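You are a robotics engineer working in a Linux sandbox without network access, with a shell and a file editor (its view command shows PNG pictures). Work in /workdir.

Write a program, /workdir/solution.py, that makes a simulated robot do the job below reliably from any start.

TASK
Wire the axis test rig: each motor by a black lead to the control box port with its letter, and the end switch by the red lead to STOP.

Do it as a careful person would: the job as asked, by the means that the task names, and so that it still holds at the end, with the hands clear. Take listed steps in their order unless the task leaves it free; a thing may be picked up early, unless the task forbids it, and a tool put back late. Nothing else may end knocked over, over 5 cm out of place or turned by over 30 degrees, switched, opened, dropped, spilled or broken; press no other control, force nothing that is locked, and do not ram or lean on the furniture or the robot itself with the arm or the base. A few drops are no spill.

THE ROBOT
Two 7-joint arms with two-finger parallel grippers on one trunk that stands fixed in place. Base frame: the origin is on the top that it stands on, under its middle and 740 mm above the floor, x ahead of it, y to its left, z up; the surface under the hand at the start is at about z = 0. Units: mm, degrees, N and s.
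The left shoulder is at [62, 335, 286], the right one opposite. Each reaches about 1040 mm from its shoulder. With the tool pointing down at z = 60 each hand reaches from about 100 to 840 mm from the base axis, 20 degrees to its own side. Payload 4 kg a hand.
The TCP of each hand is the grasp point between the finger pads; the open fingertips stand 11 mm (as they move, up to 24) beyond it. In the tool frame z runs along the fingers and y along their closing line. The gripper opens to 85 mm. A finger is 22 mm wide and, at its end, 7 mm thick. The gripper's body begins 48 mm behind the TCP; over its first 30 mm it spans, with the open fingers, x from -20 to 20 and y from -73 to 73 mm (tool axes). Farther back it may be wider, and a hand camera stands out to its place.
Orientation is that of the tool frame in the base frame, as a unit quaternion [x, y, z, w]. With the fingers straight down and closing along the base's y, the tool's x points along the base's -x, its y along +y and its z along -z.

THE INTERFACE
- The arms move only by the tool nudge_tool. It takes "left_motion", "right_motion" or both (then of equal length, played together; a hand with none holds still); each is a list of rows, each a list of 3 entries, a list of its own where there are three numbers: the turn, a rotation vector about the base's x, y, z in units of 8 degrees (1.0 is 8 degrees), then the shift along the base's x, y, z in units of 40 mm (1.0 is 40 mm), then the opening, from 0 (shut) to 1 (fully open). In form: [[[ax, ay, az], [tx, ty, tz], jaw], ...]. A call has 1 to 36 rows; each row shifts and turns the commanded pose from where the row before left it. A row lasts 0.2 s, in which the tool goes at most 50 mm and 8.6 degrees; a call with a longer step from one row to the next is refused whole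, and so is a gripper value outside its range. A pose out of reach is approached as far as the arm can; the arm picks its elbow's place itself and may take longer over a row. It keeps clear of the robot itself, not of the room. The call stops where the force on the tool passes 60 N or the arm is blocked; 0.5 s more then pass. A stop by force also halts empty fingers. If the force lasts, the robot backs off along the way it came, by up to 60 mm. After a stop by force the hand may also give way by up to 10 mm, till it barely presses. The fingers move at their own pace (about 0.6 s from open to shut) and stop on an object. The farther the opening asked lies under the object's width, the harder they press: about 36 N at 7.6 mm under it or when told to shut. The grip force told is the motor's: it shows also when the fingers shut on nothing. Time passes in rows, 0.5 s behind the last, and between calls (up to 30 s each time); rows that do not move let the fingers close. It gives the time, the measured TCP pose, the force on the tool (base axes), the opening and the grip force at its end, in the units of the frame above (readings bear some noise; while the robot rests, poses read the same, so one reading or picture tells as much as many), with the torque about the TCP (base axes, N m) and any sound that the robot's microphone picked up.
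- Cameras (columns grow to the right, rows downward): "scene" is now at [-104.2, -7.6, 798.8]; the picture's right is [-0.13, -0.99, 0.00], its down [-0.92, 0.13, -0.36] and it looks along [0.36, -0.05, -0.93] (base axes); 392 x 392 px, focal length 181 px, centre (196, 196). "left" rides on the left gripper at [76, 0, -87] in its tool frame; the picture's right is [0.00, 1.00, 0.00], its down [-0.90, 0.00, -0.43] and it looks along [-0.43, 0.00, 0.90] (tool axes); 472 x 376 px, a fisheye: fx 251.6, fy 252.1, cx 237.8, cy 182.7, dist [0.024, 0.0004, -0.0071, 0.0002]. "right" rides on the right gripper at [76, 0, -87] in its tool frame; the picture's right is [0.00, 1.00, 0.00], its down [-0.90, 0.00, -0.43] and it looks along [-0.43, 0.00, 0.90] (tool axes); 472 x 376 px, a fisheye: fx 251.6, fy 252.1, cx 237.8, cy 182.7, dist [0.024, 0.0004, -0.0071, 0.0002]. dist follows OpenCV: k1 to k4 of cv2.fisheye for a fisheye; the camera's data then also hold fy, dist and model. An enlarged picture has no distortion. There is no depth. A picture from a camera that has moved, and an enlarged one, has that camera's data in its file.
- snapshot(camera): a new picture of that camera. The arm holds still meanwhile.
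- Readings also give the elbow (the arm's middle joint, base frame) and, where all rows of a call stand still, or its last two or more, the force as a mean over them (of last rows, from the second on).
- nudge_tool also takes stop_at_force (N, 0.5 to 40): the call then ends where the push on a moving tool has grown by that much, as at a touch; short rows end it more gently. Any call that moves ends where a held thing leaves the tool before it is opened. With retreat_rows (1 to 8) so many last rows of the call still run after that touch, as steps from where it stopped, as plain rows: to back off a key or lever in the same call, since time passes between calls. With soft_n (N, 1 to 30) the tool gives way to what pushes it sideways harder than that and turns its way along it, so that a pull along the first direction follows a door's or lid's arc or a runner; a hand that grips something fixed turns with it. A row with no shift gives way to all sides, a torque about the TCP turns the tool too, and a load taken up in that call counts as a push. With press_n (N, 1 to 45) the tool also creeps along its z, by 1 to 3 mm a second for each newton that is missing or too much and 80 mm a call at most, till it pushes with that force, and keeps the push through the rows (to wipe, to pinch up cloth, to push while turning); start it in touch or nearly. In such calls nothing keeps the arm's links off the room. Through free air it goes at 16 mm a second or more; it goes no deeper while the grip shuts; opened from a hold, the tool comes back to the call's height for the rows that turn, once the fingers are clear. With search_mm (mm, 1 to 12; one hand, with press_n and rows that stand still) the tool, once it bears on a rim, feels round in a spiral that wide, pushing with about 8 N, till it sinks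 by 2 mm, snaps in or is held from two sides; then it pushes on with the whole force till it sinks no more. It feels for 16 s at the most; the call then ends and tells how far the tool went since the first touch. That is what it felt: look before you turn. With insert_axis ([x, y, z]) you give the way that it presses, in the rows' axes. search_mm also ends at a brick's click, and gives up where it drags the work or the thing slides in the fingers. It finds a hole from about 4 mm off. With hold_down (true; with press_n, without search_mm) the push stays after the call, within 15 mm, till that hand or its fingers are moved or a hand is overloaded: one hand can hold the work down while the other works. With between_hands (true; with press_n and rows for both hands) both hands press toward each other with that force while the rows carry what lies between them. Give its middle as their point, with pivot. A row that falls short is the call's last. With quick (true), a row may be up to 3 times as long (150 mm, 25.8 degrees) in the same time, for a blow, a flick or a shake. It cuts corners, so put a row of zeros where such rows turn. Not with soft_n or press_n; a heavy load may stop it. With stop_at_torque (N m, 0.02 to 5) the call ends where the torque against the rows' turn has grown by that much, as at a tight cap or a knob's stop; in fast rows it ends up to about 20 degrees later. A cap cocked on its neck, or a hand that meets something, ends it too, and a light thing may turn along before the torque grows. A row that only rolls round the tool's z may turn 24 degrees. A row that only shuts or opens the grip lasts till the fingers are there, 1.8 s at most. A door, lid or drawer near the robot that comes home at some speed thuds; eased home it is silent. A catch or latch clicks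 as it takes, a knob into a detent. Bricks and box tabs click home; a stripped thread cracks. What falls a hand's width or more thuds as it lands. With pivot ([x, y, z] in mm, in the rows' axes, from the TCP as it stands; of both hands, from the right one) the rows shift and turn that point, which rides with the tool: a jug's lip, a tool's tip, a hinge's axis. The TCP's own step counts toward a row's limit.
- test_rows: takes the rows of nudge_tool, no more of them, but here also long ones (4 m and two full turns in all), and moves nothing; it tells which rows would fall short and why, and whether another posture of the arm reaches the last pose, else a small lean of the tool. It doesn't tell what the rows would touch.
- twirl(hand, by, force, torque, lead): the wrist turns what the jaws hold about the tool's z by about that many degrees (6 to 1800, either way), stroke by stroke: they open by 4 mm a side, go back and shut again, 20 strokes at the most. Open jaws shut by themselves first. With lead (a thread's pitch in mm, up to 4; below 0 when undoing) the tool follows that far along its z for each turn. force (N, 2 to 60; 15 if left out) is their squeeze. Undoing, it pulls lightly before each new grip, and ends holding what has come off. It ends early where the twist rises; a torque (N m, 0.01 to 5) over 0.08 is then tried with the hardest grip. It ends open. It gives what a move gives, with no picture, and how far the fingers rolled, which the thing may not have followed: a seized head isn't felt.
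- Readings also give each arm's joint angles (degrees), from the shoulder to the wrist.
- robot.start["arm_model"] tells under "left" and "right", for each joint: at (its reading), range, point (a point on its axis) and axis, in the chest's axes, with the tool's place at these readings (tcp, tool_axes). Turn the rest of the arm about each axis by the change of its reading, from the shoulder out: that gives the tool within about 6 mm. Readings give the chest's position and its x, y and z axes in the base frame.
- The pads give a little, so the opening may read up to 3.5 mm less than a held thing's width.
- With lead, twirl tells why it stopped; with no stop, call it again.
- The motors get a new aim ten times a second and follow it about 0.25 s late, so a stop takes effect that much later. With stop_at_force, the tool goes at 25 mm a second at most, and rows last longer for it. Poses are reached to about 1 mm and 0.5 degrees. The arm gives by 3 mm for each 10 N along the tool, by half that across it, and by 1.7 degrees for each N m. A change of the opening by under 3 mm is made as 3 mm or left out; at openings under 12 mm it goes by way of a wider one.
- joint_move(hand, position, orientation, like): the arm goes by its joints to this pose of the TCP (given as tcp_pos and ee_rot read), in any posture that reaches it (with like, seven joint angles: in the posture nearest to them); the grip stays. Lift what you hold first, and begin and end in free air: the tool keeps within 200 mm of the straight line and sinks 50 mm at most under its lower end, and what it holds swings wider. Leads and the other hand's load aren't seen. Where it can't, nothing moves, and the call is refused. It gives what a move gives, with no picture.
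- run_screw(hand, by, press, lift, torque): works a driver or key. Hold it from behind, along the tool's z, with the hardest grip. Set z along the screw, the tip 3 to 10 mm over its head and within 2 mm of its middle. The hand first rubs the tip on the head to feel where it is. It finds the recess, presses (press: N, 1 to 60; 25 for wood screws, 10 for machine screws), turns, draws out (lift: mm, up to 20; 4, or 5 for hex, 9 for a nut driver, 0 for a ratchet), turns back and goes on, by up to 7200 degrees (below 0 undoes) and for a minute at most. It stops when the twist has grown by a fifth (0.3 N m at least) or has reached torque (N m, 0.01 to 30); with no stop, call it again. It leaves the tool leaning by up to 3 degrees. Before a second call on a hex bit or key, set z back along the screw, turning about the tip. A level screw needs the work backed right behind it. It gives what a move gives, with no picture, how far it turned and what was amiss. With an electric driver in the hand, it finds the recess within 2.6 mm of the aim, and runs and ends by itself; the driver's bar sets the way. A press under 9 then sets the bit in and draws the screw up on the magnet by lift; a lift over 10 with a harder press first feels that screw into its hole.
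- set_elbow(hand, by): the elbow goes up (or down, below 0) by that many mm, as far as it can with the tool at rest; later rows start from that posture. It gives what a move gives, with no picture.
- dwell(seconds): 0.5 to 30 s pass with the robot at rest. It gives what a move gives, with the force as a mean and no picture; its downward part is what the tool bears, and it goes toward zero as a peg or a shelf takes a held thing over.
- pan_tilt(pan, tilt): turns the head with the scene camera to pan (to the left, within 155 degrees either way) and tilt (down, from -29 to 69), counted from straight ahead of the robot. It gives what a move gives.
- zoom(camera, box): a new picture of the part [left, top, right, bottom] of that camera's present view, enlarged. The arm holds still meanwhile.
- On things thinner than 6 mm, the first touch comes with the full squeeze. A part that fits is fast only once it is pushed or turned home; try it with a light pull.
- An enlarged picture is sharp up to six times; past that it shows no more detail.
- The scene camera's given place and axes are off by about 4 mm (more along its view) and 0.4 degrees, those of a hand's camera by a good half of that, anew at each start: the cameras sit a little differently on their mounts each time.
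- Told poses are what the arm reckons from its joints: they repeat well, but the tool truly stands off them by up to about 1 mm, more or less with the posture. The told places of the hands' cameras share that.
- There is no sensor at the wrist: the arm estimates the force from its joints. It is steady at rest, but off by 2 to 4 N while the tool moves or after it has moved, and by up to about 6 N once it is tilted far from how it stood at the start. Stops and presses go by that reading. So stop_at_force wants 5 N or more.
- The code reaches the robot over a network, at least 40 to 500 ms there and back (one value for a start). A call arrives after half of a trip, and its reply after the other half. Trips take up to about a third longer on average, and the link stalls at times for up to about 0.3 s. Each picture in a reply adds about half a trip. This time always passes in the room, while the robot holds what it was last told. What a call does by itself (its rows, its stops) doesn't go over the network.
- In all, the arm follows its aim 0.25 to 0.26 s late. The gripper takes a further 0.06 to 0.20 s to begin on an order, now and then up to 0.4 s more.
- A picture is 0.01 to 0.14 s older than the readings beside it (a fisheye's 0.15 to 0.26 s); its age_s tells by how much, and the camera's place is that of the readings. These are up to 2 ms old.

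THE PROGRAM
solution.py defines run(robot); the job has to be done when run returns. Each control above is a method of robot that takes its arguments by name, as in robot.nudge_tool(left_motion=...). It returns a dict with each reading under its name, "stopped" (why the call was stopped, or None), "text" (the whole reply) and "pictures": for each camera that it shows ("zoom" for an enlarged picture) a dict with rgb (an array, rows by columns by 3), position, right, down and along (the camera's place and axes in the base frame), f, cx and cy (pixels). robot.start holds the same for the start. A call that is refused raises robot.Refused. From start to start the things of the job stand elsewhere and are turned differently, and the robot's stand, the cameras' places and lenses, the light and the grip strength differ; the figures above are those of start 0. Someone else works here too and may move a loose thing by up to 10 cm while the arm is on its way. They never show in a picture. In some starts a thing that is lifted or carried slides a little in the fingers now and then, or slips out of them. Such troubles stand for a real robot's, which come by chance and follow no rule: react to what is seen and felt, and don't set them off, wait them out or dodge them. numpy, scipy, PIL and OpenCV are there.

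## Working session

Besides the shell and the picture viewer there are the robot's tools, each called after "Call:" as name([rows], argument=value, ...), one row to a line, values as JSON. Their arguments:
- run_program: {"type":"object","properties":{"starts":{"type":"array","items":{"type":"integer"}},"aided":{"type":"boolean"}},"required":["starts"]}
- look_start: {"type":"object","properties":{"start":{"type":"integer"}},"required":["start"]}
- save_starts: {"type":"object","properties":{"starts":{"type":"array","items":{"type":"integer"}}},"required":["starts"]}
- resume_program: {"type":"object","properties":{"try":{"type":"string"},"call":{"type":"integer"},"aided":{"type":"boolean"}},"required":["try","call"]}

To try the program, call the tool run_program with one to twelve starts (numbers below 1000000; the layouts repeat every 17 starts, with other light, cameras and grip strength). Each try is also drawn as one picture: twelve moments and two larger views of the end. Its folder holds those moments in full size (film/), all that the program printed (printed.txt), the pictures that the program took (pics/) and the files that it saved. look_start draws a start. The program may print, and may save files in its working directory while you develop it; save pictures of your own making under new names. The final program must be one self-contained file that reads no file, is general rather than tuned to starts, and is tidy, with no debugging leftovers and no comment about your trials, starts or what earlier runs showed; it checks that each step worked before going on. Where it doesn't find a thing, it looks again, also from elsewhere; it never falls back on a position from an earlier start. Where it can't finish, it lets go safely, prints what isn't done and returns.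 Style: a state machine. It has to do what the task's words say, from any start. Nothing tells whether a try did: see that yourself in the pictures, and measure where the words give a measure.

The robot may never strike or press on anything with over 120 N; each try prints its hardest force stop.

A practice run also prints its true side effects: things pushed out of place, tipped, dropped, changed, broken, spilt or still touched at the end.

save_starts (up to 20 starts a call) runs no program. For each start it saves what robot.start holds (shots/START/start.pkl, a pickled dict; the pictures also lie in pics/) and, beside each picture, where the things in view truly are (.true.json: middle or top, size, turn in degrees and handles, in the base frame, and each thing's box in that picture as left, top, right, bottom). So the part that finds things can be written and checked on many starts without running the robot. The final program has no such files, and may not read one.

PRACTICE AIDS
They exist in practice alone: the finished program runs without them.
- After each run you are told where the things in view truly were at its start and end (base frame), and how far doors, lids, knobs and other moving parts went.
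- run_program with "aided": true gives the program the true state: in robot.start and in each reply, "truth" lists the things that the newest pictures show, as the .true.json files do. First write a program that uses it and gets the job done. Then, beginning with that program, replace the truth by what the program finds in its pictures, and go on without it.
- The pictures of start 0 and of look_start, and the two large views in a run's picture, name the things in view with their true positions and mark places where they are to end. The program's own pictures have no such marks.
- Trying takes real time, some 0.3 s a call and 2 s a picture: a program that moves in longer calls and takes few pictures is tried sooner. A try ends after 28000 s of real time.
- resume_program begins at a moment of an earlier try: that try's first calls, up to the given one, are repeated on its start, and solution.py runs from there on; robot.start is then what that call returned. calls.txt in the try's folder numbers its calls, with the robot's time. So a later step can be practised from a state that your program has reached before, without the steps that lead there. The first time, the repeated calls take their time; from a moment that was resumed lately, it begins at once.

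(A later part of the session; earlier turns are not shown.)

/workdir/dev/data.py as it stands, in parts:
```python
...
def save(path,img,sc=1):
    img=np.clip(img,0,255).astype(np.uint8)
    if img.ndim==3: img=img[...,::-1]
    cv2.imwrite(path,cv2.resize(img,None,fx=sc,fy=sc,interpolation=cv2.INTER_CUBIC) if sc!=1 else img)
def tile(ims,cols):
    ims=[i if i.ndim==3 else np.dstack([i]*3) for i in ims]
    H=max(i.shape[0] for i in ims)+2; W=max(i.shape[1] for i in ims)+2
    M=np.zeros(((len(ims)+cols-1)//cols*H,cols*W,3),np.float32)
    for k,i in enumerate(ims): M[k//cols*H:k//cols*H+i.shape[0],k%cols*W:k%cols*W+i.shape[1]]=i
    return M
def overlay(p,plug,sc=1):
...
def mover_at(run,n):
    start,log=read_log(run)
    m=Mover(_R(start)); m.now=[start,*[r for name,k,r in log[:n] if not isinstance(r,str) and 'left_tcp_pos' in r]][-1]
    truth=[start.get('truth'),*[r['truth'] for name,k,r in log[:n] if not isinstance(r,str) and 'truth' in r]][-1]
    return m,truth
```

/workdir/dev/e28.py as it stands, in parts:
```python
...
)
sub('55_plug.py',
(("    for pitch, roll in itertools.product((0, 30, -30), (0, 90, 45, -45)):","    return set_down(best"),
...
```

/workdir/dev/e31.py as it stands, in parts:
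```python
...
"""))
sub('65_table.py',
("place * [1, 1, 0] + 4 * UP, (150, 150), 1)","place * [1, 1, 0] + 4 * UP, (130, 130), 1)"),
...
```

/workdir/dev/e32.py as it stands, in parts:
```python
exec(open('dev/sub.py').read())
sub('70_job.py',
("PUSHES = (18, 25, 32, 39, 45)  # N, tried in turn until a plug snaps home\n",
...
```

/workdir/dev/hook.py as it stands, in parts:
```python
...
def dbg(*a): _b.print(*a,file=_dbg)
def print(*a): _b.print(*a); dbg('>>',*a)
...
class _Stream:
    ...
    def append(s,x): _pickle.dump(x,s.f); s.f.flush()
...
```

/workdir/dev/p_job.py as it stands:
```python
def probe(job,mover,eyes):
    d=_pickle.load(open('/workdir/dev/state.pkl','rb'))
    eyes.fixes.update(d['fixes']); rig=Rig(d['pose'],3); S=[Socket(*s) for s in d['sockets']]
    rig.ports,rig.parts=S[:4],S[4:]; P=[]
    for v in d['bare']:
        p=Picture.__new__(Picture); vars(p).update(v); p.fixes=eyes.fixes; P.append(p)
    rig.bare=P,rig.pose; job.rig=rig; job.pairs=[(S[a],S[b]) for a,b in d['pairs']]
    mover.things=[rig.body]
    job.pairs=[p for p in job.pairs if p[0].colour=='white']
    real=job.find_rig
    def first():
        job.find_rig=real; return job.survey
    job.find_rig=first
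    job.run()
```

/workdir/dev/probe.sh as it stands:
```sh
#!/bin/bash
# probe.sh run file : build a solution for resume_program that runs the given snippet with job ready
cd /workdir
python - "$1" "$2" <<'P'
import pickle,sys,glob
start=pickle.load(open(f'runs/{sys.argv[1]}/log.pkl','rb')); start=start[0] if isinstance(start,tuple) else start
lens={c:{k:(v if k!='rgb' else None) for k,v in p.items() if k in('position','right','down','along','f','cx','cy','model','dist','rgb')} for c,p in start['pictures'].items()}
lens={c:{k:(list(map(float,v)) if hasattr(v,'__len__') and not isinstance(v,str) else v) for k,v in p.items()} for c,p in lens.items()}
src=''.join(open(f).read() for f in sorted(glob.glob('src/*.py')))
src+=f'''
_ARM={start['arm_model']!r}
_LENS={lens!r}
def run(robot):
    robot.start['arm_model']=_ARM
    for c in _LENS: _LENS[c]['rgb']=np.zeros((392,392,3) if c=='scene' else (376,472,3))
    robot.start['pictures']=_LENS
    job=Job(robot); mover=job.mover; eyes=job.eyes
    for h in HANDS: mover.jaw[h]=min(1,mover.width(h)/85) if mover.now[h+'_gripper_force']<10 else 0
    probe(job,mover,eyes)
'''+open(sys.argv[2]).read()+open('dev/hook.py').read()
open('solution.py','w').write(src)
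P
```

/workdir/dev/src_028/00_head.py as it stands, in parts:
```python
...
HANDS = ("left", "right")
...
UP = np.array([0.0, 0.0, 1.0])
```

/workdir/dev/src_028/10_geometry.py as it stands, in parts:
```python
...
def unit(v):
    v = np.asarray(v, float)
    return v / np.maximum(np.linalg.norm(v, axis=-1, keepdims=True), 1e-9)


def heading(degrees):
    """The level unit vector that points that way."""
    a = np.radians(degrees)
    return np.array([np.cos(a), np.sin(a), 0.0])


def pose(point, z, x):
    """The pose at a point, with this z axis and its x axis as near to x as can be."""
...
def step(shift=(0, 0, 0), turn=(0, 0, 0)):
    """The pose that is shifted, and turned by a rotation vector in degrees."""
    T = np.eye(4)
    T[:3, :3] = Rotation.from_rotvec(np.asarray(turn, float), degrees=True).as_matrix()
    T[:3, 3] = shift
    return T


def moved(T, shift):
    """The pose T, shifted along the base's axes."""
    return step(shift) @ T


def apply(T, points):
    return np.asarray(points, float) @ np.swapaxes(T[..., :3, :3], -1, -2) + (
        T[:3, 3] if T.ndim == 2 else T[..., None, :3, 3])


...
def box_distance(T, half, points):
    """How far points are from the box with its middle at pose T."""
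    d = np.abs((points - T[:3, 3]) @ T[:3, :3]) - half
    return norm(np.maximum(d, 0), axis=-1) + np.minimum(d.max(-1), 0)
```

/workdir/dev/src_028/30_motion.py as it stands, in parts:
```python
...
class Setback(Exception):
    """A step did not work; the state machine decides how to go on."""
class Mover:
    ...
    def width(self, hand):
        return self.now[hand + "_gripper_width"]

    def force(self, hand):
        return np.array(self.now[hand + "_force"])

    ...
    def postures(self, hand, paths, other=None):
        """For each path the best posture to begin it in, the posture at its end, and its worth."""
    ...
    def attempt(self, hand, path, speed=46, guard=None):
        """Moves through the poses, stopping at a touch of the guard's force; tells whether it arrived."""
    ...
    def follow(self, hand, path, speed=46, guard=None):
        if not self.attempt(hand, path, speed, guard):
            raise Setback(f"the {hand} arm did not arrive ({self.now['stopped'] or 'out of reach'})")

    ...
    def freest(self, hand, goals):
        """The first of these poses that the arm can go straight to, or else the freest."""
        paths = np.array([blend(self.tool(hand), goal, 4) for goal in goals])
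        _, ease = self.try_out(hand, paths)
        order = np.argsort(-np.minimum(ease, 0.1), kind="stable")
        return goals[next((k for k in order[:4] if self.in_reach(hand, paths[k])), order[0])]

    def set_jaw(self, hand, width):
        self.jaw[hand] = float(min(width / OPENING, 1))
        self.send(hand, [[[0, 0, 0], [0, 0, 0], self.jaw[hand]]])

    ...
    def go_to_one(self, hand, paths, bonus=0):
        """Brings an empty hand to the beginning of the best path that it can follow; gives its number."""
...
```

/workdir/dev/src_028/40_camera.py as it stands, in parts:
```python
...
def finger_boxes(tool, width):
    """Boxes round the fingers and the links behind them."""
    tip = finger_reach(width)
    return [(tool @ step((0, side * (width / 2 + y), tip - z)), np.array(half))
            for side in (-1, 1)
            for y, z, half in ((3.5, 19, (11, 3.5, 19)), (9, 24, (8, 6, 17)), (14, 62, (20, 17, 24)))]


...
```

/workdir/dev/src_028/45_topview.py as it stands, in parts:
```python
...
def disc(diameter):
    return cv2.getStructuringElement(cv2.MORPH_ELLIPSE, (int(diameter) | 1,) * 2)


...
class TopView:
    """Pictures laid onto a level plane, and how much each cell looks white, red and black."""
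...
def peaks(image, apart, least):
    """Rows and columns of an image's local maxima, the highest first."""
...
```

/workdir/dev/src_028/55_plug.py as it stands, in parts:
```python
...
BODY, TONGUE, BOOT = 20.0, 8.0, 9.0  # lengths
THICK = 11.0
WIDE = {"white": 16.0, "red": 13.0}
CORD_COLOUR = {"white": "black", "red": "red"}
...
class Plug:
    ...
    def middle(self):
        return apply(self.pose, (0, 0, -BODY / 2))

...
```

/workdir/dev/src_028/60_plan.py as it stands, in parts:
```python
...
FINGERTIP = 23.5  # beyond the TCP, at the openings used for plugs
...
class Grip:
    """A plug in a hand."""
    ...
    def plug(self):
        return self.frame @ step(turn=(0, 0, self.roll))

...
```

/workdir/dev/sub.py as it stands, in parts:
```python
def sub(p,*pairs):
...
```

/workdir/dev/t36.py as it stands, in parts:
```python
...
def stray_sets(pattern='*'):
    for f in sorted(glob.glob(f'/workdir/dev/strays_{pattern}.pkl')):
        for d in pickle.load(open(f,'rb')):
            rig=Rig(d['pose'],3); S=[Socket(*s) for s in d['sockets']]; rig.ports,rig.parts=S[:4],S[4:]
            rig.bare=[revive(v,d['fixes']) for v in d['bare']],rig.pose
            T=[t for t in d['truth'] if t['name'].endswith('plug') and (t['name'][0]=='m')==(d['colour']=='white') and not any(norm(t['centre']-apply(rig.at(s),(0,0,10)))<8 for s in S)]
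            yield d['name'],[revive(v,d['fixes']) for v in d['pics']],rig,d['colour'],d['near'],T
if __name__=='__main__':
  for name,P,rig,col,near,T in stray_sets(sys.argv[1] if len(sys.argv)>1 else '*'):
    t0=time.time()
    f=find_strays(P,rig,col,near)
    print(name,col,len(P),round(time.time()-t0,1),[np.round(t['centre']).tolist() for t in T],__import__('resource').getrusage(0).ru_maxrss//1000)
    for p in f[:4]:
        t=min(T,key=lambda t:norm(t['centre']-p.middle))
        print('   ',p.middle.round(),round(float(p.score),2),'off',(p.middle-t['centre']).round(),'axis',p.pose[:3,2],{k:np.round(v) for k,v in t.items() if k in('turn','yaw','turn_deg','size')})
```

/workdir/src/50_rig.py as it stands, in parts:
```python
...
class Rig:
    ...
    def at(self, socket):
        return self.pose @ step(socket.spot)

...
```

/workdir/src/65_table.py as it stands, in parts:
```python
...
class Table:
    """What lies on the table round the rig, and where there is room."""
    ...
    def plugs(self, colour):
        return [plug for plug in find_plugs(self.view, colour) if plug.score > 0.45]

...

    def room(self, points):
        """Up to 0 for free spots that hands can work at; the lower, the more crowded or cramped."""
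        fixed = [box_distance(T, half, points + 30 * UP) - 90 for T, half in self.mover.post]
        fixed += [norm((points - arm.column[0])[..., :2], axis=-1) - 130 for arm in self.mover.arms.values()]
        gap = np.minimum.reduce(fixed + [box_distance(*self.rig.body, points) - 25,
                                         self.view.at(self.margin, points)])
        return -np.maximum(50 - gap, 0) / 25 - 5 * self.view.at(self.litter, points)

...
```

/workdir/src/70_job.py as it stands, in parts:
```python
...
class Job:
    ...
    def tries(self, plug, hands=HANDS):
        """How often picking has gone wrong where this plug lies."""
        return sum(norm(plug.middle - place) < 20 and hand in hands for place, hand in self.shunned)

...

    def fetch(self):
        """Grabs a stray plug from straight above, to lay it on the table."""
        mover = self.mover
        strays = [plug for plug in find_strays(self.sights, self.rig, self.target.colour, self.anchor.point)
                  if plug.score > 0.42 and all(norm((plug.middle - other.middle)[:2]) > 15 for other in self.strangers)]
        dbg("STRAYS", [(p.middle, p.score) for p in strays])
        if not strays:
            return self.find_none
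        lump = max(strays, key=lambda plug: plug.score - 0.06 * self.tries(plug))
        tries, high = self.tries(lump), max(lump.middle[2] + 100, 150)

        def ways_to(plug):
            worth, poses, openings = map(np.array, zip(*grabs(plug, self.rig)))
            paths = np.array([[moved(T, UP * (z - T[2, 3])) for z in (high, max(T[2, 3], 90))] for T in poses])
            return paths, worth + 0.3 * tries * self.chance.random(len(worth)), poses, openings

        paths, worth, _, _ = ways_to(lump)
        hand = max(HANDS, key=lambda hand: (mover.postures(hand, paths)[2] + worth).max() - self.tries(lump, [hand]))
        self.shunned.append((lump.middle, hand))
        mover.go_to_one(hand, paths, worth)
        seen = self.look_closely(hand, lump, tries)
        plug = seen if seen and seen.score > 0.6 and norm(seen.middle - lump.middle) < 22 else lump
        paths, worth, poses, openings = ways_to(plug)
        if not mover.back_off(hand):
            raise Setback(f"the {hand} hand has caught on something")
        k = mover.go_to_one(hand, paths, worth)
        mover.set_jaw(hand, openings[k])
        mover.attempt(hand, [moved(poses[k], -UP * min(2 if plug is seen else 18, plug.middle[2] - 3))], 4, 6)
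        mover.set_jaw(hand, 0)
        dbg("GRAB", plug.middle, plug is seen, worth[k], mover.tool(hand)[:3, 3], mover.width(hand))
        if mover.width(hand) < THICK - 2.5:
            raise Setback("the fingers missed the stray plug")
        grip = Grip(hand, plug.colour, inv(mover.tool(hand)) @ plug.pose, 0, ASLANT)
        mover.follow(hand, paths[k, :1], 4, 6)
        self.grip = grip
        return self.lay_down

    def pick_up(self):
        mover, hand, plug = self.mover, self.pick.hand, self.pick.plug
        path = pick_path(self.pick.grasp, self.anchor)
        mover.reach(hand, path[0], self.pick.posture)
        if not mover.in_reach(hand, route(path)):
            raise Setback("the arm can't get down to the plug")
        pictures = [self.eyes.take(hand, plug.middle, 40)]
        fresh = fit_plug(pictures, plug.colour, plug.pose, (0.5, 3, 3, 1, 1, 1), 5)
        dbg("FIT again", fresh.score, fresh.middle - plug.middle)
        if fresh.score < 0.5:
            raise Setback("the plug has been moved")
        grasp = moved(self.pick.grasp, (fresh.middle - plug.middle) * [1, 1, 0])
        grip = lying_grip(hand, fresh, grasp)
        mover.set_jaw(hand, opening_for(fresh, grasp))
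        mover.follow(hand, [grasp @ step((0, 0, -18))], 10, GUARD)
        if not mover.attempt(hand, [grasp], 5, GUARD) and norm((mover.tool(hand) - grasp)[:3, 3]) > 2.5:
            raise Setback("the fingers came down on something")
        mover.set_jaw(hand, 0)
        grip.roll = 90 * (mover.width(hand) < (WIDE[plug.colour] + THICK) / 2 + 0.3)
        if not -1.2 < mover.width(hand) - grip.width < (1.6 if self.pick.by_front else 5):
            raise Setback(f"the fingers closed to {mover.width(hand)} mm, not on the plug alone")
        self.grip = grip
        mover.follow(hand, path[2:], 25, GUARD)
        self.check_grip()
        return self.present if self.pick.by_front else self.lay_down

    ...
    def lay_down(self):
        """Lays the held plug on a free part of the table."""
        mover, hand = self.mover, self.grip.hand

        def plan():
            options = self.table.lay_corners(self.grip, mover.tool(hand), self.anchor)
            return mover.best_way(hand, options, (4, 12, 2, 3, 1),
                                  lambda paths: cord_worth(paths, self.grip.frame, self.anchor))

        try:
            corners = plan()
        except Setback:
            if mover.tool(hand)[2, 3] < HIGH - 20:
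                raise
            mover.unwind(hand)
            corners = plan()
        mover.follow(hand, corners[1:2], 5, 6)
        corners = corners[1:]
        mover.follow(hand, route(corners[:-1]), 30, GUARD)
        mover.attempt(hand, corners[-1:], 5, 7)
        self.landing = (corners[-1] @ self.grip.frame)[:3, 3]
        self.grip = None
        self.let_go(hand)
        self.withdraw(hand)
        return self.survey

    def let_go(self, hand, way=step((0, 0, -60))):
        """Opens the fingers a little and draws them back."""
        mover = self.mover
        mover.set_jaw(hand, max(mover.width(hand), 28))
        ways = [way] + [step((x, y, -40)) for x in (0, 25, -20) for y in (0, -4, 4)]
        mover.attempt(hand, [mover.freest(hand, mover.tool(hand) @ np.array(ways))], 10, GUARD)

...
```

```bash
cd /workdir; cat > src/67_stray.py <<'E'


# ---------------------------------------------------------------- stray plugs
# A plug may come to rest on the rig, or stand on its tip. It is then found as a lump of its colour in space.

CELL = 3.0
ASLANT = pose(29 * UP, heading(0) - 1.3 * UP, UP)  # a tool pose in which a stray plug is laid down


class Hull:
    """What pictures from all round agree on."""

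    def __init__(self, pictures, middle, colour):
        self.views = [(picture.eye, TopView([picture], middle, (330, 330), 1.5)) for picture in pictures]
        for _, view in self.views:
            whole = cv2.morphologyEx(view.marks[colour], cv2.MORPH_CLOSE, disc(8 / view.pitch))
            view.marks["lump"] = cv2.morphologyEx(whole, cv2.MORPH_OPEN, disc(6 / view.pitch))

    def share(self, mark, spots):
        """For each spot, the share of the pictures that have this mark there."""
        total, count = np.zeros((2,) + spots.shape[:-1], np.float32)
        for eye, view in self.views:
            level = eye + (spots - eye) * (view.points[0, 0, 2] - eye[2]) / (spots - eye)[..., 2:]
            seen = view.at(np.float32(view.seen), level)
            total += seen * view.at(view.marks[mark], level)
            count += seen
        return total / (count + 1)

    def plug_at(self, colour, middle):
        """The pose near a point that has a plug's colour on the body and the tongue, and black on the boot."""
        shifts = np.array(list(itertools.product((-3, 0, 3), (-3, 0, 3), range(-18, 7, 4))))
        middles = middle + shifts[middle[2] + shifts[:, 2] > 3]
        axes = unit([heading(yaw) - dip * UP for yaw in range(0, 360, 15) for dip in (-0.5, 0, 0.5, 1.2, 3)])
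        line = middles[:, None, None] + axes[:, None] * np.array([-8, -3, 3, 8, 13, -14, -18, 23])[:, None]
        score = self.share(colour, line) @ (1, 1, 1, 1, 1, -1, -1, -1) + self.share("black", line[:, :, 5:7]).sum(-1)
        k, j = np.unravel_index(score.argmax(), score.shape)
        return pose(middles[k], axes[j], UP) @ step((0, 0, BODY / 2))


def find_strays(pictures, table, colour, near):
    """The lumps of a plug's colour round a point that the bare rig did not have, as plugs."""
    rig = table.rig
    local = np.moveaxis(np.mgrid[-240:240:CELL, -240:240:CELL, 6:96:CELL], 0, -1)
    local += apply(inv(rig.pose), near) * [1, 1, 0]
    spots = apply(rig.pose, local)
    bare, stood = rig.bare
    known = Hull(bare, apply(stood, local.mean((0, 1, 2))), colour).share("lump", apply(stood, local))
    hull = Hull(pictures, spots.mean((0, 1, 2)), colour)
    new, known = (ndimage.uniform_filter(share, 3) for share in (hull.share("lump", spots), known))
    by_rig = box_distance(*rig.body, spots * [1, 1, 0]) < 40
    new -= ndimage.maximum_filter(known, 3) * by_rig
    new -= ndimage.uniform_filter(np.maximum(new, 0), (17, 17, 1))
    new *= by_rig | (table.gap(spots) > 10) & (spots[..., 2] < 45)
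    for socket in rig.ports + rig.parts:
        new[box_distance(rig.at(socket), (14, 16, 60), spots) < 0] *= not socket.filled
    return [Plug(colour, hull.plug_at(colour, spots[cell][new[cell].argmax()]), new[cell].max())
            for cell in peaks(new.max(2), 20 / CELL, 0.3)[:4]]


def grabs(plug, rig):
    """Tool poses that come straight down on a plug, each with its worth and the fingers' opening."""
    cube = np.array(list(itertools.product((-1, 0, 1), repeat=3)))
    options = []
    for yaw in range(0, 360, 15):
        T = pose(plug.middle + (FINGERTIP - 3) * UP, -UP, heading(yaw))
        end_on = abs(T[:3, 1] @ plug.pose[:3, 2])
        opening = 30 + 22 * end_on
        fingers = np.concatenate([apply(box, half * cube) for box, half in finger_boxes(T, opening)])
        gap = min(box_distance(*solid, fingers).min() for solid in rig.solids)
        options.append((min(gap, 2) / 3 - end_on, T, opening))
    return options
E
python - <<'E'
exec(open('/workdir/dev/sub.py').read())
sub('65_table.py',(('    def room(self, points):','        return -np.maximum(50 - gap'),'''    def gap(self, points):
        """How far points are from the mat's edge, and from where the robot stands."""
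        fixed = [box_distance(T, half, points + 30 * UP) - 40 for T, half in self.mover.post]
        fixed += [norm((points - arm.column[0])[..., :2], axis=-1) - 80 for arm in self.mover.arms.values()]
        return np.minimum.reduce(fixed + [self.view.at(self.margin, points)])

'''))
E
cat dev/sub.py; sed -n 28,48p src/65_table.py
```

```text
def sub(p,*pairs):
    p='/workdir/src/'+p; s=open(p).read()
    for a,b in pairs:
        if isinstance(a,tuple):
            assert s.count(a[0])==1,(p,a,s.count(a[0]))
            i=s.index(a[0]); j=s.index(a[1],i) if a[1] else len(s); s=s[:i]+b+s[j:]
        else:
            assert s.count(a)==1,(p,a,s.count(a)); s=s.replace(a,b)
    open(p,'w').write(s)
        cords = np.maximum(self.view.marks["black"], self.view.marks["red"])
        return min(1, 6 * self.view.at(cords, points).mean())

    def gap(self, points):
        """How far points are from the mat's edge, and from where the robot stands."""
        fixed = [box_distance(T, half, points + 30 * UP) - 40 for T, half in self.mover.post]
        fixed += [norm((points - arm.column[0])[..., :2], axis=-1) - 80 for arm in self.mover.arms.values()]
        return np.minimum.reduce(fixed + [self.view.at(self.margin, points)])

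        return -np.maximum(50 - gap, 0) / 25 - 5 * self.view.at(self.litter, points)

    def drops(self, port, hang):
        """Where a hand might stand as the far plug of its lead touches the table, with worth, the best first."""
        options = list(itertools.product(range(-100, 101, 20), (0.62, 0.72, 0.82)))
        ways = np.array([step(turn=(0, 0, a))[:3, :3] @ port[:3, 1] for a, _ in options])
        spots = port[:3, 3] * [1, 1, 0] + ways * [[far * (hang + 25)] for _, far in options]
        worth = self.room(spots) + 0.5 * self.room(spots + 25 * ways) + 0.3 * self.room(spots - 40 * ways)
        worth -= [abs(a) / 250 + 1.5 * (1 - far) for a, far in options]
        picks = np.array([[grasps(Plug("white", pose(spot + 6 * UP, way, UP)), True)[0][0]]
                          for spot, way in zip(spots, ways)])
        eases = np.array([self.mover.postures(hand, picks)[2] for hand in HANDS])
```

```bash
cd /workdir; python - <<'E'
exec(open('/workdir/dev/sub.py').read())
sub('65_table.py',(('    def gap(self, points):','        return -np.maximum(50 - gap'),'''    def gap(self, points, berth=0):
        """How far points are from the mat's edge, and from a berth round where the robot stands."""
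        robot = [box_distance(T, half, points + 30 * UP) - 40 for T, half in self.mover.post]
        robot += [norm((points - arm.column[0])[..., :2], axis=-1) - 80 for arm in self.mover.arms.values()]
        return np.minimum(np.minimum.reduce(robot) - berth, self.view.at(self.margin, points))

    def room(self, points):
        """Up to 0 for free spots that hands can work at; the lower, the more crowded or cramped."""
        gap = np.minimum(self.gap(points, 50), box_distance(*self.rig.body, points) - 25)
'''))
sub('67_stray.py',('''    by_rig = box_distance(*rig.body, spots * [1, 1, 0]) < 40
''','''    floor = spots[:, :, :1] * [1, 1, 0]
    by_rig = box_distance(*rig.body, floor) < 40
'''),('table.gap(spots) > 10','table.gap(floor) > 10'))
s=open('dev/t36.py').read()
s=s[:s.index("if __name__")]+'''if __name__=='__main__':
  m,_=mover_at('028_start26',1); ims=[]
  for name,P,rig,col,near,T in stray_sets(sys.argv[1] if len(sys.argv)>1 else '*'):
    table=Table(P[:1],rig,m); t0=time.time()
    f=find_strays(P,table,col,near)
    print(name,col,len(P),round(time.time()-t0,1),[np.round(t['centre']).tolist() for t in T],__import__('resource').getrusage(0).ru_maxrss//1000)
    for p in f[:3]:
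        t=min(T,key=lambda t:norm(t['centre']-p.middle))
        print('   ',p.middle.round(),round(float(p.score),2),'off',(p.middle-t['centre']).round(),'axis',p.pose[:3,2],{k:np.round(v) for k,v in t.items() if k in('yaw','tilt')})
    if f: ims+=[overlay(p,f[0],.9) for p in (P[0],P[2],P[5])]
  save('dev/a.png',tile(ims,9))
'''
open('dev/t36.py','w').write(s)
E
python dev/t36.py
```

```text
021_start0_345 white 9 3.3 [[72.0, -210.0, 6.0], [-7.0, -248.0, 6.0], [474.0, -124.0, 10.0]] 492
    [ 479. -122.    9.] 0.81 off [ 5.  2. -1.] axis [0.87 0.5  0.  ] {'yaw': np.float64(-54.0), 'tilt': np.int64(79)}
    [  74. -210.    7.] 0.72 off [2. 0. 1.] axis [ 0.5  -0.87  0.  ] {'yaw': np.float64(7.0), 'tilt': np.int64(90)}
    [ 304. -259.   19.] 0.37 off [-170. -135.    9.] axis [-0.08  0.31 -0.95] {'yaw': np.float64(-54.0), 'tilt': np.int64(79)}
021_start0_758 red 9 3.2 [[307.0, -123.0, 62.0]] 496
    [ 304. -131.   59.] 0.68 off [-3. -8. -3.] axis [0.5  0.87 0.  ] {'yaw': np.float64(160.0), 'tilt': np.int64(90)}
    [321. -82.  61.] 0.67 off [14. 41. -1.] axis [ 0.45 -0.45 -0.77] {'yaw': np.float64(160.0), 'tilt': np.int64(90)}
    [ 380. -166.   88.] 0.31 off [ 73. -43.  26.] axis [-0.31 -0.08 -0.95] {'yaw': np.float64(160.0), 'tilt': np.int64(90)}
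021_start12_752 white 9 3.3 [[319.0, 123.0, 10.0]] 496
    [319. 124.  15.] 0.76 off [0. 1. 5.] axis [-0.71 -0.71  0.  ] {'yaw': np.float64(134.0), 'tilt': np.int64(90)}
    [124. 148.  37.] 0.49 off [-195.   25.   27.] axis [-0.77  0.45 -0.45] {'yaw': np.float64(134.0), 'tilt': np.int64(90)}
    [132.  91.  52.] 0.44 off [-187.  -32.   42.] axis [-0.45  0.45 -0.77] {'yaw': np.float64(134.0), 'tilt': np.int64(90)}
021_start8_5334 white 9 3.2 [[382.0, 255.0, 16.0]] 496
    [384. 253.  15.] 0.8 off [ 2. -2. -1.] axis [ 0.62 -0.17 -0.77] {'yaw': np.float64(168.0), 'tilt': np.int64(36)}
    [118. 214.  36.] 0.57 off [-264.  -41.   20.] axis [-0.77  0.45 -0.45] {'yaw': np.float64(168.0), 'tilt': np.int64(36)}
    [129. 157.  50.] 0.49 off [-253.  -98.   34.] axis [-0.97  0.26  0.  ] {'yaw': np.float64(168.0), 'tilt': np.int64(36)}
028_start21_583 white 9 3.6 [[309.0, -7.0, 8.0]] 496
    [307. -10.  10.] 0.77 off [-2. -3.  2.] axis [ 0.45 -0.77 -0.45] {'yaw': np.float64(-40.0), 'tilt': np.int64(75)}
    [112. 120.  40.] 0.42 off [-197.  127.   32.] axis [-0.55  0.32 -0.77] {'yaw': np.float64(-40.0), 'tilt': np.int64(75)}
    [ 65.  11. 100.] 0.35 off [-244.   18.   92.] axis [-0.63  0.63 -0.45] {'yaw': np.float64(-40.0), 'tilt': np.int64(75)}
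028_start24_942 red 9 3.2 [[299.0, -9.0, 6.0], [312.0, 766.0, 18.0]] 523
    [300. -12.  11.] 0.67 off [ 1. -3.  5.] axis [ 0.45  0.45 -0.77] {'yaw': np.float64(56.0), 'tilt': np.int64(90)}
028_start24_1011 red 9 3.2 [[308.0, 4.0, 7.0], [312.0, 766.0, 18.0]] 523
    [306.  10.   4.] 0.7 off [-2.  6. -3.] axis [ 0.87 -0.5   0.  ] {'yaw': np.float64(-58.0), 'tilt': np.int64(98)}
    [322. -70.  79.] 0.45 off [ 14. -74.  72.] axis [-0.   -0.64 -0.77] {'yaw': np.float64(-58.0), 'tilt': np.int64(98)}
028_start24_1083 red 9 3.4 [[310.0, 15.0, 8.0], [312.0, 766.0, 18.0]] 528
    [308.  22.   6.] 0.69 off [-2.  7. -2.] axis [ 0.71 -0.71  0.  ] {'yaw': np.float64(-89.0), 'tilt': np.int64(101)}
    [323.  -6.   4.] 0.67 off [ 13. -21.  -4.] axis [ 0.32 -0.55 -0.77] {'yaw': np.float64(-89.0), 'tilt': np.int64(101)}
    [321. -63.  84.] 0.43 off [ 11. -78.  76.] axis [ 0.27  0.16 -0.95] {'yaw': np.float64(-89.0), 'tilt': np.int64(101)}
028_start24_1142 red 9 3.3 [[311.0, 14.0, 7.0], [312.0, 766.0, 18.0]] 528
    [308.  19.   7.] 0.7 off [-3.  5.  0.] axis [ 0.87 -0.5   0.  ] {'yaw': np.float64(-67.0), 'tilt': np.int64(98)}
    [324.  -9.   4.] 0.66 off [ 13. -23.  -3.] axis [ 0.32 -0.55 -0.77] {'yaw': np.float64(-67.0), 'tilt': np.int64(98)}
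    [325. -66.  63.] 0.42 off [ 14. -80.  56.] axis [-0.   -0.64 -0.77] {'yaw': np.float64(-67.0), 'tilt': np.int64(98)}
26_12 white 9 3.5 [[332.0, -225.0, 70.0]] 538
    [ 333. -222.   69.] 0.79 off [ 1.  3. -1.] axis [ 0.45  0.45 -0.77] {'yaw': np.float64(47.0), 'tilt': np.int64(45)}
    [ 276. -569.   41.] 0.45 off [ -56. -344.  -29.] axis [ 0.63 -0.63  0.45] {'yaw': np.float64(47.0), 'tilt': np.int64(45)}
    [ 407. -166.   80.] 0.42 off [75. 59. 10.] axis [0.89 0.   0.45] {'yaw': np.float64(47.0), 'tilt': np.int64(45)}
26_87 white 9 3.2 [[412.0, -303.0, 17.0]] 540
    [ 414. -301.   15.] 0.78 off [ 2.  2. -2.] axis [ 0.62  0.17 -0.77] {'yaw': np.float64(61.0), 'tilt': np.int64(43)}
    [ 272. -568.   37.] 0.43 off [-140. -265.   20.] axis [0.89 0.   0.45] {'yaw': np.float64(61.0), 'tilt': np.int64(43)}
    [ 407. -166.   80.] 0.43 off [ -5. 137.  63.] axis [0.89 0.   0.45] {'yaw': np.float64(61.0), 'tilt': np.int64(43)}
26_145 white 9 3.4 [[352.0, -334.0, 19.0]] 547
    [ 349. -331.   19.] 0.44 off [-3.  3. -0.] axis [-0.31 -0.08 -0.95] {'yaw': np.float64(110.0), 'tilt': np.int64(20)}
    [ 272. -568.   37.] 0.41 off [ -80. -234.   18.] axis [0.89 0.   0.45] {'yaw': np.float64(110.0), 'tilt': np.int64(20)}
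    [ 407. -166.   76.] 0.35 off [ 55. 168.  57.] axis [0.89 0.   0.45] {'yaw': np.float64(110.0), 'tilt': np.int64(20)}
26_214 white 8 3.0 [[352.0, -334.0, 19.0]] 547
    [ 272. -565.   41.] 0.48 off [ -80. -231.   22.] axis [ 0.5  -0.87  0.  ] {'yaw': np.float64(110.0), 'tilt': np.int64(20)}
    [ 349. -333.   22.] 0.44 off [-3.  1.  3.] axis [-0.27 -0.16 -0.95] {'yaw': np.float64(110.0), 'tilt': np.int64(20)}
    [ 449. -218.   57.] 0.39 off [ 97. 116.  38.] axis [0.97 0.26 0.  ] {'yaw': np.float64(110.0), 'tilt': np.int64(20)}
26_491 white 9 3.3 [[352.0, -334.0, 19.0]] 547
    [ 452. -218.   53.] 0.41 off [100. 116.  34.] axis [0.97 0.26 0.  ] {'yaw': np.float64(110.0), 'tilt': np.int64(20)}
    [ 351. -335.   16.] 0.4 off [-1. -1. -3.] axis [-0.16 -0.27 -0.95] {'yaw': np.float64(110.0), 'tilt': np.int64(20)}
    [ 424. -173.   47.] 0.36 off [ 72. 161.  28.] axis [0.97 0.26 0.  ] {'yaw': np.float64(110.0), 'tilt': np.int64(20)}
```

View /workdir/dev/a.png

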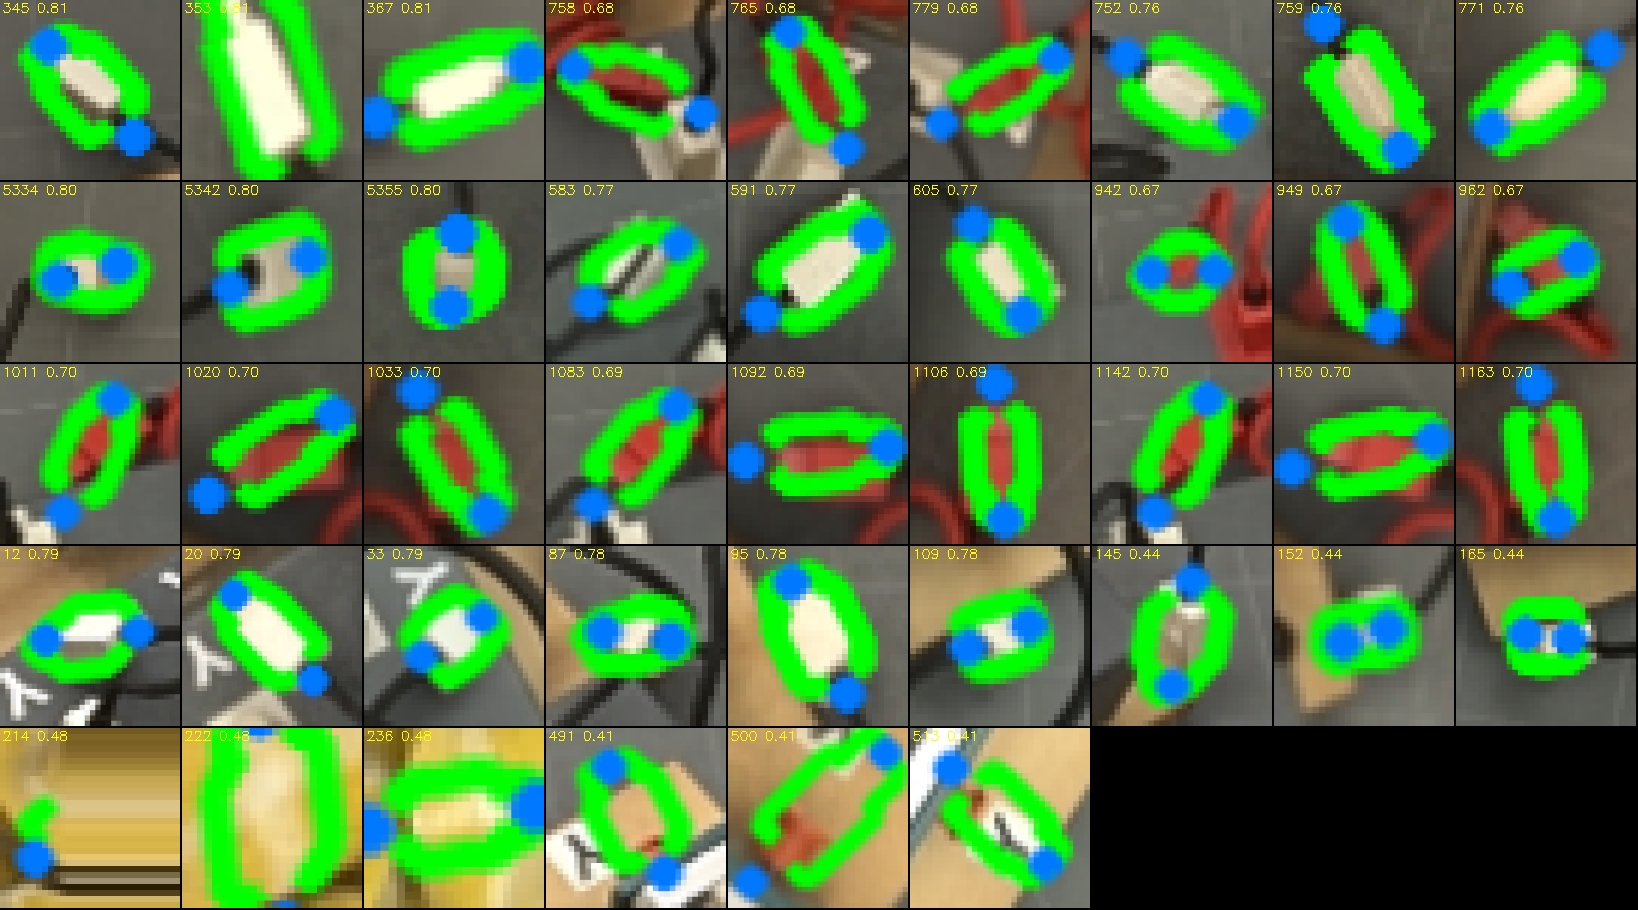

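```bash
cd /workdir; python - <<'E'
exec(open('/workdir/dev/sub.py').read())
sub('67_stray.py',(('    def plug_at(self','def find_strays'),'''    def plug_at(self, colour, middle):
        """The plug near a point: it has its colour on body and tongue, and a black boot with a cord."""
        shifts = np.array(list(itertools.product((-3, 0, 3), (-3, 0, 3), range(-18, 7, 4))))
        middles = middle + shifts[middle[2] + shifts[:, 2] > 3]
        axes = unit([heading(yaw) - dip * UP for yaw in range(0, 360, 15) for dip in (-0.5, 0, 0.5, 1.2, 3)])
        line = middles[:, None, None] + axes[:, None] * np.array([-8, -3, 3, 8, 13, -14, -18, 23])[:, None]
        body = self.share(colour, line) @ (1, 1, 1, 1, 1, -1, -1, -1) / 5
        boot = self.share("black", line[:, :, 5:7]).mean(-1)
        k, j = np.unravel_index((body + 0.4 * boot).argmax(), body.shape)
        print('      ',middle.round(),body[k,j].round(2),boot[k,j].round(2))
        return Plug(colour, pose(middles[k], axes[j], UP) @ step((0, 0, BODY / 2)), (body + boot)[k, j] / 2)


'''),(('    return [Plug(colour, hull.plug_at','def grabs'),'''    plugs = [hull.plug_at(colour, spots[cell][new[cell].argmax()]) for cell in peaks(new.max(2), 20 / CELL, 0.3)[:6]]
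    print([round(float(new[cell].max()),2) for cell in peaks(new.max(2), 20 / CELL, 0.3)[:6]], table.gap(np.array([[272,-568,0.]])))
    return sorted(plugs, key=lambda plug: -plug.score)


'''))
E
python dev/t36.py | grep -v axis
```

```text
       [ 476. -122.   19.] 0.82 0.77
       [  74. -207.   13.] 0.9 0.75
       [ 304. -259.   13.] 0.47 0.66
[0.81, 0.72, 0.37] [0.]
021_start0_345 white 9 3.3 [[72.0, -210.0, 6.0], [-7.0, -248.0, 6.0], [474.0, -124.0, 10.0]] 492
       [ 304. -131.   61.] 0.87 0.48
       [321. -79.  67.] 0.69 0.19
       [ 377. -163.   94.] 0.46 0.58
[0.68, 0.67, 0.31] [0.]
021_start0_758 red 9 3.2 [[307.0, -123.0, 62.0]] 495
       [316. 124.  25.] 0.9 0.87
       [124. 148.  55.] 0.64 0.25
       [132.  94.  70.] 0.53 0.2
       [139.  23.  70.] 0.46 0.53
       [279.  69.   7.] 0.47 0.33
       [160. 154.  94.] 0.6 0.85
[0.76, 0.49, 0.44, 0.39, 0.35, 0.34] [0.]
021_start12_752 white 9 3.3 [[319.0, 123.0, 10.0]] 495
       [387. 256.   9.] 0.82 0.85
       [121. 214.  54.] 0.66 0.3
       [126. 160.  60.] 0.61 0.37
       [262. 125.   6.] 0.46 0.42
       [187. 225.  87.] 0.51 0.86
       [220. 202.  15.] 0.45 0.53
[0.8, 0.57, 0.49, 0.42, 0.42, 0.41] [0.]
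021_start8_5334 white 9 3.3 [[382.0, 255.0, 16.0]] 495
       [307.  -7.  16.] 0.84 0.74
       [115. 117.  58.] 0.59 0.41
       [62. 14. 94.] 0.56 0.5
       [112.  63.  64.] 0.51 0.33
       [166. 111.   7.] 0.46 0.55
[0.77, 0.42, 0.35, 0.34, 0.3] [0.]
028_start21_583 white 9 3.3 [[309.0, -7.0, 8.0]] 495
       [297.  -9.  21.] 0.8 0.9
[0.67] [0.]
028_start24_942 red 9 3.0 [[299.0, -9.0, 6.0], [312.0, 766.0, 18.0]] 521
       [303.  13.   6.] 0.86 0.1
       [319. -67.  93.] 0.73 0.0
[0.7, 0.45] [0.]
028_start24_1011 red 9 3.0 [[308.0, 4.0, 7.0], [312.0, 766.0, 18.0]] 521
       [305.  22.  12.] 0.89 0.09
       [320.  -6.   6.] 0.73 0.74
       [321. -63.  78.] 0.7 0.06
       [286. -47.  93.] 0.49 0.16
[0.69, 0.67, 0.43, 0.33] [0.]
028_start24_1083 red 9 3.1 [[310.0, 15.0, 8.0], [312.0, 766.0, 18.0]] 521
       [305.  22.   9.] 0.9 0.07
       [321.  -9.   6.] 0.68 0.76
       [322. -66.  69.] 0.7 0.0
[0.7, 0.66, 0.42] [0.]
028_start24_1142 red 9 3.1 [[311.0, 14.0, 7.0], [312.0, 766.0, 18.0]] 524
       [ 333. -222.   79.] 0.89 0.84
       [ 279. -566.   43.] 0.58 0.43
       [ 410. -169.   94.] 0.38 0.45
       [ 414. -239.    7.] 0.44 0.64
       [ 451. -219.   58.] 0.41 0.57
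[0.79, 0.45, 0.42, 0.38, 0.35] [7.11]
26_12 white 9 3.4 [[332.0, -225.0, 70.0]] 539
       [ 414. -301.   25.] 0.78 0.87
       [ 275. -565.   43.] 0.58 0.67
       [ 410. -169.   94.] 0.4 0.44
       [ 414. -239.    7.] 0.47 0.66
       [ 451. -219.   58.] 0.42 0.59
[0.78, 0.43, 0.43, 0.38, 0.37] [7.11]
26_87 white 9 3.4 [[412.0, -303.0, 17.0]] 541
       [ 352. -331.   25.] 0.48 0.87
       [ 275. -565.   43.] 0.56 0.64
       [ 410. -169.   94.] 0.32 0.43
       [ 452. -221.   55.] 0.43 0.49
[0.44, 0.41, 0.35, 0.33] [7.11]
26_145 white 9 3.4 [[352.0, -334.0, 19.0]] 543
       [ 275. -565.   43.] 0.59 0.38
       [ 349. -333.   28.] 0.51 0.86
       [ 452. -221.   55.] 0.36 0.68
       [ 420. -174.   70.] 0.37 0.58
       [ 389. -112.   67.] 0.36 0.65
[0.48, 0.44, 0.39, 0.38, 0.33] [7.11]
26_214 white 8 3.2 [[352.0, -334.0, 19.0]] 543
       [ 452. -221.   55.] 0.36 0.64
       [ 351. -335.   22.] 0.59 0.86
       [ 424. -176.   61.] 0.42 0.56
       [ 275. -565.   40.] 0.5 0.46
       [ 387. -114.   67.] 0.3 0.8
[0.41, 0.4, 0.36, 0.35, 0.32] [7.11]
26_491 white 9 3.4 [[352.0, -334.0, 19.0]] 543
```

```bash
cd /workdir; python - <<'E'
exec(open('/workdir/dev/sub.py').read())
sub('67_stray.py',(('    def plug_at(self','        shifts ='),'''    def plug_at(self, colour, middle, lump):
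        """The plug in a lump: it has its colour on body and tongue, and a black boot."""
'''),("        print('      ',middle.round(),body[k,j].round(2),boot[k,j].round(2))\n",""),
('''        return Plug(colour, pose(middles[k], axes[j], UP) @ step((0, 0, BODY / 2)), (body + boot)[k, j] / 2)
''','''        T = pose(middles[k], axes[j], UP) @ step((0, 0, BODY / 2))
        return Plug(colour, T, lump / 2 + (body + boot)[k, j] / 4)
'''),
(('    plugs = [hull.plug_at','def grabs'),'''    return [hull.plug_at(colour, spots[cell][new[cell].argmax()], new[cell].max())
            for cell in peaks(new.max(2), 20 / CELL, 0.3)[:6]]


'''))
sub('70_job.py',(('    def fetch(self):','    def pick_up(self):'),'''    def fetch(self):
        """Grabs a stray plug from straight above, to lay it on the table."""
        mover = self.mover
        strays = [(plug.score - 0.03 * self.tries(plug), plug)
                  for plug in find_strays(self.sights, self.table, self.target.colour, self.anchor.point)
                  if all(norm((plug.middle - other.middle)[:2]) > 15 for other in self.strangers)]
        dbg("STRAYS", [(p.middle, round(float(s), 2)) for s, p in strays])
        score, plug = max(strays, key=lambda stray: stray[0], default=(0, None))
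        if score < 0.48:
            return self.find_none
        worth, poses, openings = map(np.array, zip(*grabs(plug, self.rig)))
        worth += 0.3 * self.tries(plug) * self.chance.random(len(worth))
        paths = np.array([[moved(T, UP * (z - T[2, 3])) for z in (220, max(T[2, 3], 90))] for T in poses])
        hand = max(HANDS, key=lambda hand: (mover.postures(hand, paths)[2] + worth).max() - self.tries(plug, [hand]))
        self.shunned.append((plug.middle, hand))
        k = mover.go_to_one(hand, paths, worth)
        mover.set_jaw(hand, openings[k])
        mover.attempt(hand, [moved(poses[k], -UP * min(5, plug.middle[2] - 4))], 4, 6)
        mover.set_jaw(hand, 0)
        dbg("GRAB", plug.middle, plug.pose[:3, 2], worth[k], mover.tool(hand)[:3, 3], mover.width(hand))
        if not THICK - 2.5 < mover.width(hand) < BODY + TONGUE:
            raise Setback("the fingers missed the stray plug")
        grip = Grip(hand, plug.colour, inv(mover.tool(hand)) @ plug.pose, 0, ASLANT)
        mover.follow(hand, [moved(poses[k], UP * max(70, 150 - poses[k, 2, 3]))], 4, 6)
        self.grip = grip
        return self.lay_down

'''),
('''        mover.attempt(hand, corners[-1:], 5, 7)
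        self.landing''','''        if self.grip.resting is ASLANT:
            self.stretch()
        mover.attempt(hand, corners[-1:], 5, 7)
        self.landing'''),
('''    def let_go(self, hand, way''','''    def stretch(self):
        """Draws a stray plug's cord taut for a moment, or it would spring back to where it was."""
        mover, hand = self.mover, self.grip.hand
        tool, anchor = mover.tool(hand), self.anchor.point
        away = unit((tool[:3, 3] - anchor) * [1, 1, 0])
        ends = [anchor + apply(step(turn=(0, 0, a)), (CORD + 20) * away) + 40 * UP for a in (0, 25, -25, 50, -50)]
        mover.attempt(hand, [mover.freest(hand, [moved(tool, end - tool[:3, 3]) for end in ends])], 3, 6)
        dbg("STRETCH", norm(mover.tool(hand)[:3, 3] - anchor), mover.force(hand))
        mover.attempt(hand, [tool], 15)

    def let_go(self, hand, way'''))
sub('55_plug.py',('THICK = 11.0\n','CORD = 320.0  # its length\nTHICK = 11.0\n'))
E
dev/probe.sh 028_start26 dev/p_job.py; python -c "import solution"; rm -f debug.txt
```

```text
(no output)
```

Call:
resume_program(try="028_start26", call=528, aided=true)

```text
start 26: the program ran to its end; ended at 1916 s after 480 calls; force stops 1, the hardest at 60 N; side effects: none; picture: runs/033_start26/film.png
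truly, at the start (base frame, mm): black motor lead middle [96.0, -166.0, 12.0]; motor plug middle [78.0, -221.0, 6.0], turned 74.0 degrees; motor plug middle [39.0, -212.0, 6.0], turned 169.0 degrees; black motor lead middle [-27.0, -183.0, 16.0]; black motor lead middle [309.0, 166.0, 15.0]; motor plug middle [228.0, 121.0, 6.0], turned 151.0 degrees; motor plug middle [211.0, 157.0, 6.0], turned 122.0 degrees; red switch lead middle [165.0, -211.0, 17.0]; switch plug middle [162.0, -260.0, 6.0], turned -14.0 degrees; switch plug middle [122.0, -254.0, 6.0], turned -145.0 degrees; axis test rig middle [345.0, -158.0, 34.0], turned 119.0 degrees; yellow towel middle [253.0, -606.0, 19.0], its own corners [[196.0, -553.0, 1.0], [156.0, -627.0, 1.0], [375.0, -639.0, 1.0], [322.0, -476.0, 1.0]], 27% lying open
truly, at the end (base frame, mm): black motor lead middle [349.0, -253.0, 113.0]; motor plug middle [413.0, -245.0, 79.0], turned 119.0 degrees; motor plug middle [301.0, -217.0, 67.0], turned -63.0 degrees; black motor lead middle [292.0, -165.0, 112.0]; motor plug middle [327.0, -270.0, 67.0], turned -61.0 degrees; motor plug middle [310.0, -55.0, 79.0], turned -62.0 degrees; black motor lead middle [275.0, -96.0, 100.0]; motor plug middle [344.0, -118.0, 79.0], turned -63.0 degrees; motor plug middle [272.0, -164.0, 67.0], turned 120.0 degrees; red switch lead middle [171.0, -213.0, 15.0]; switch plug middle [159.0, -260.0, 6.0], turned -24.0 degrees; switch plug middle [126.0, -255.0, 7.0], turned -105.0 degrees; folded orange t-shirt middle [401.0, 613.0, 31.0], turned 91.0 degrees; folded orange t-shirt middle [395.0, 606.0, 10.0], turned 89.0 degrees; orange t-shirt middle [256.0, 393.0, 30.0], its own corners (two of the hem, then the upper outer ends) [[235.0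, 316.0, 2.0], [284.0, 382.0, 5.0], [341.0, 381.0, 1.0], [166.0, 338.0, 1.0]], the middle of its top edge [280.0, 491.0, 9.0], 18% lying open; yellow towel middle [253.0, -606.0, 19.0], its own corners [[196.0, -553.0, 1.0], [156.0, -627.0, 1.0], [375.0, -639.0, 1.0], [322.0, -476.0, 1.0]], 27% lying open
fetch: the right arm did not arrive (stopped in row 19 (right hand): the force on the tool changed by as much as was asked; the commanded pose now lies on the row's line, as far along as the tool got)
fetch: the left arm did not arrive (out of reach)
fetch: the fingers missed the stray plug
fetch: the fingers missed the stray plug
fetch: the fingers missed the stray plug
All leads are wired.
cpu 77.3 calls 480 MB 462
```

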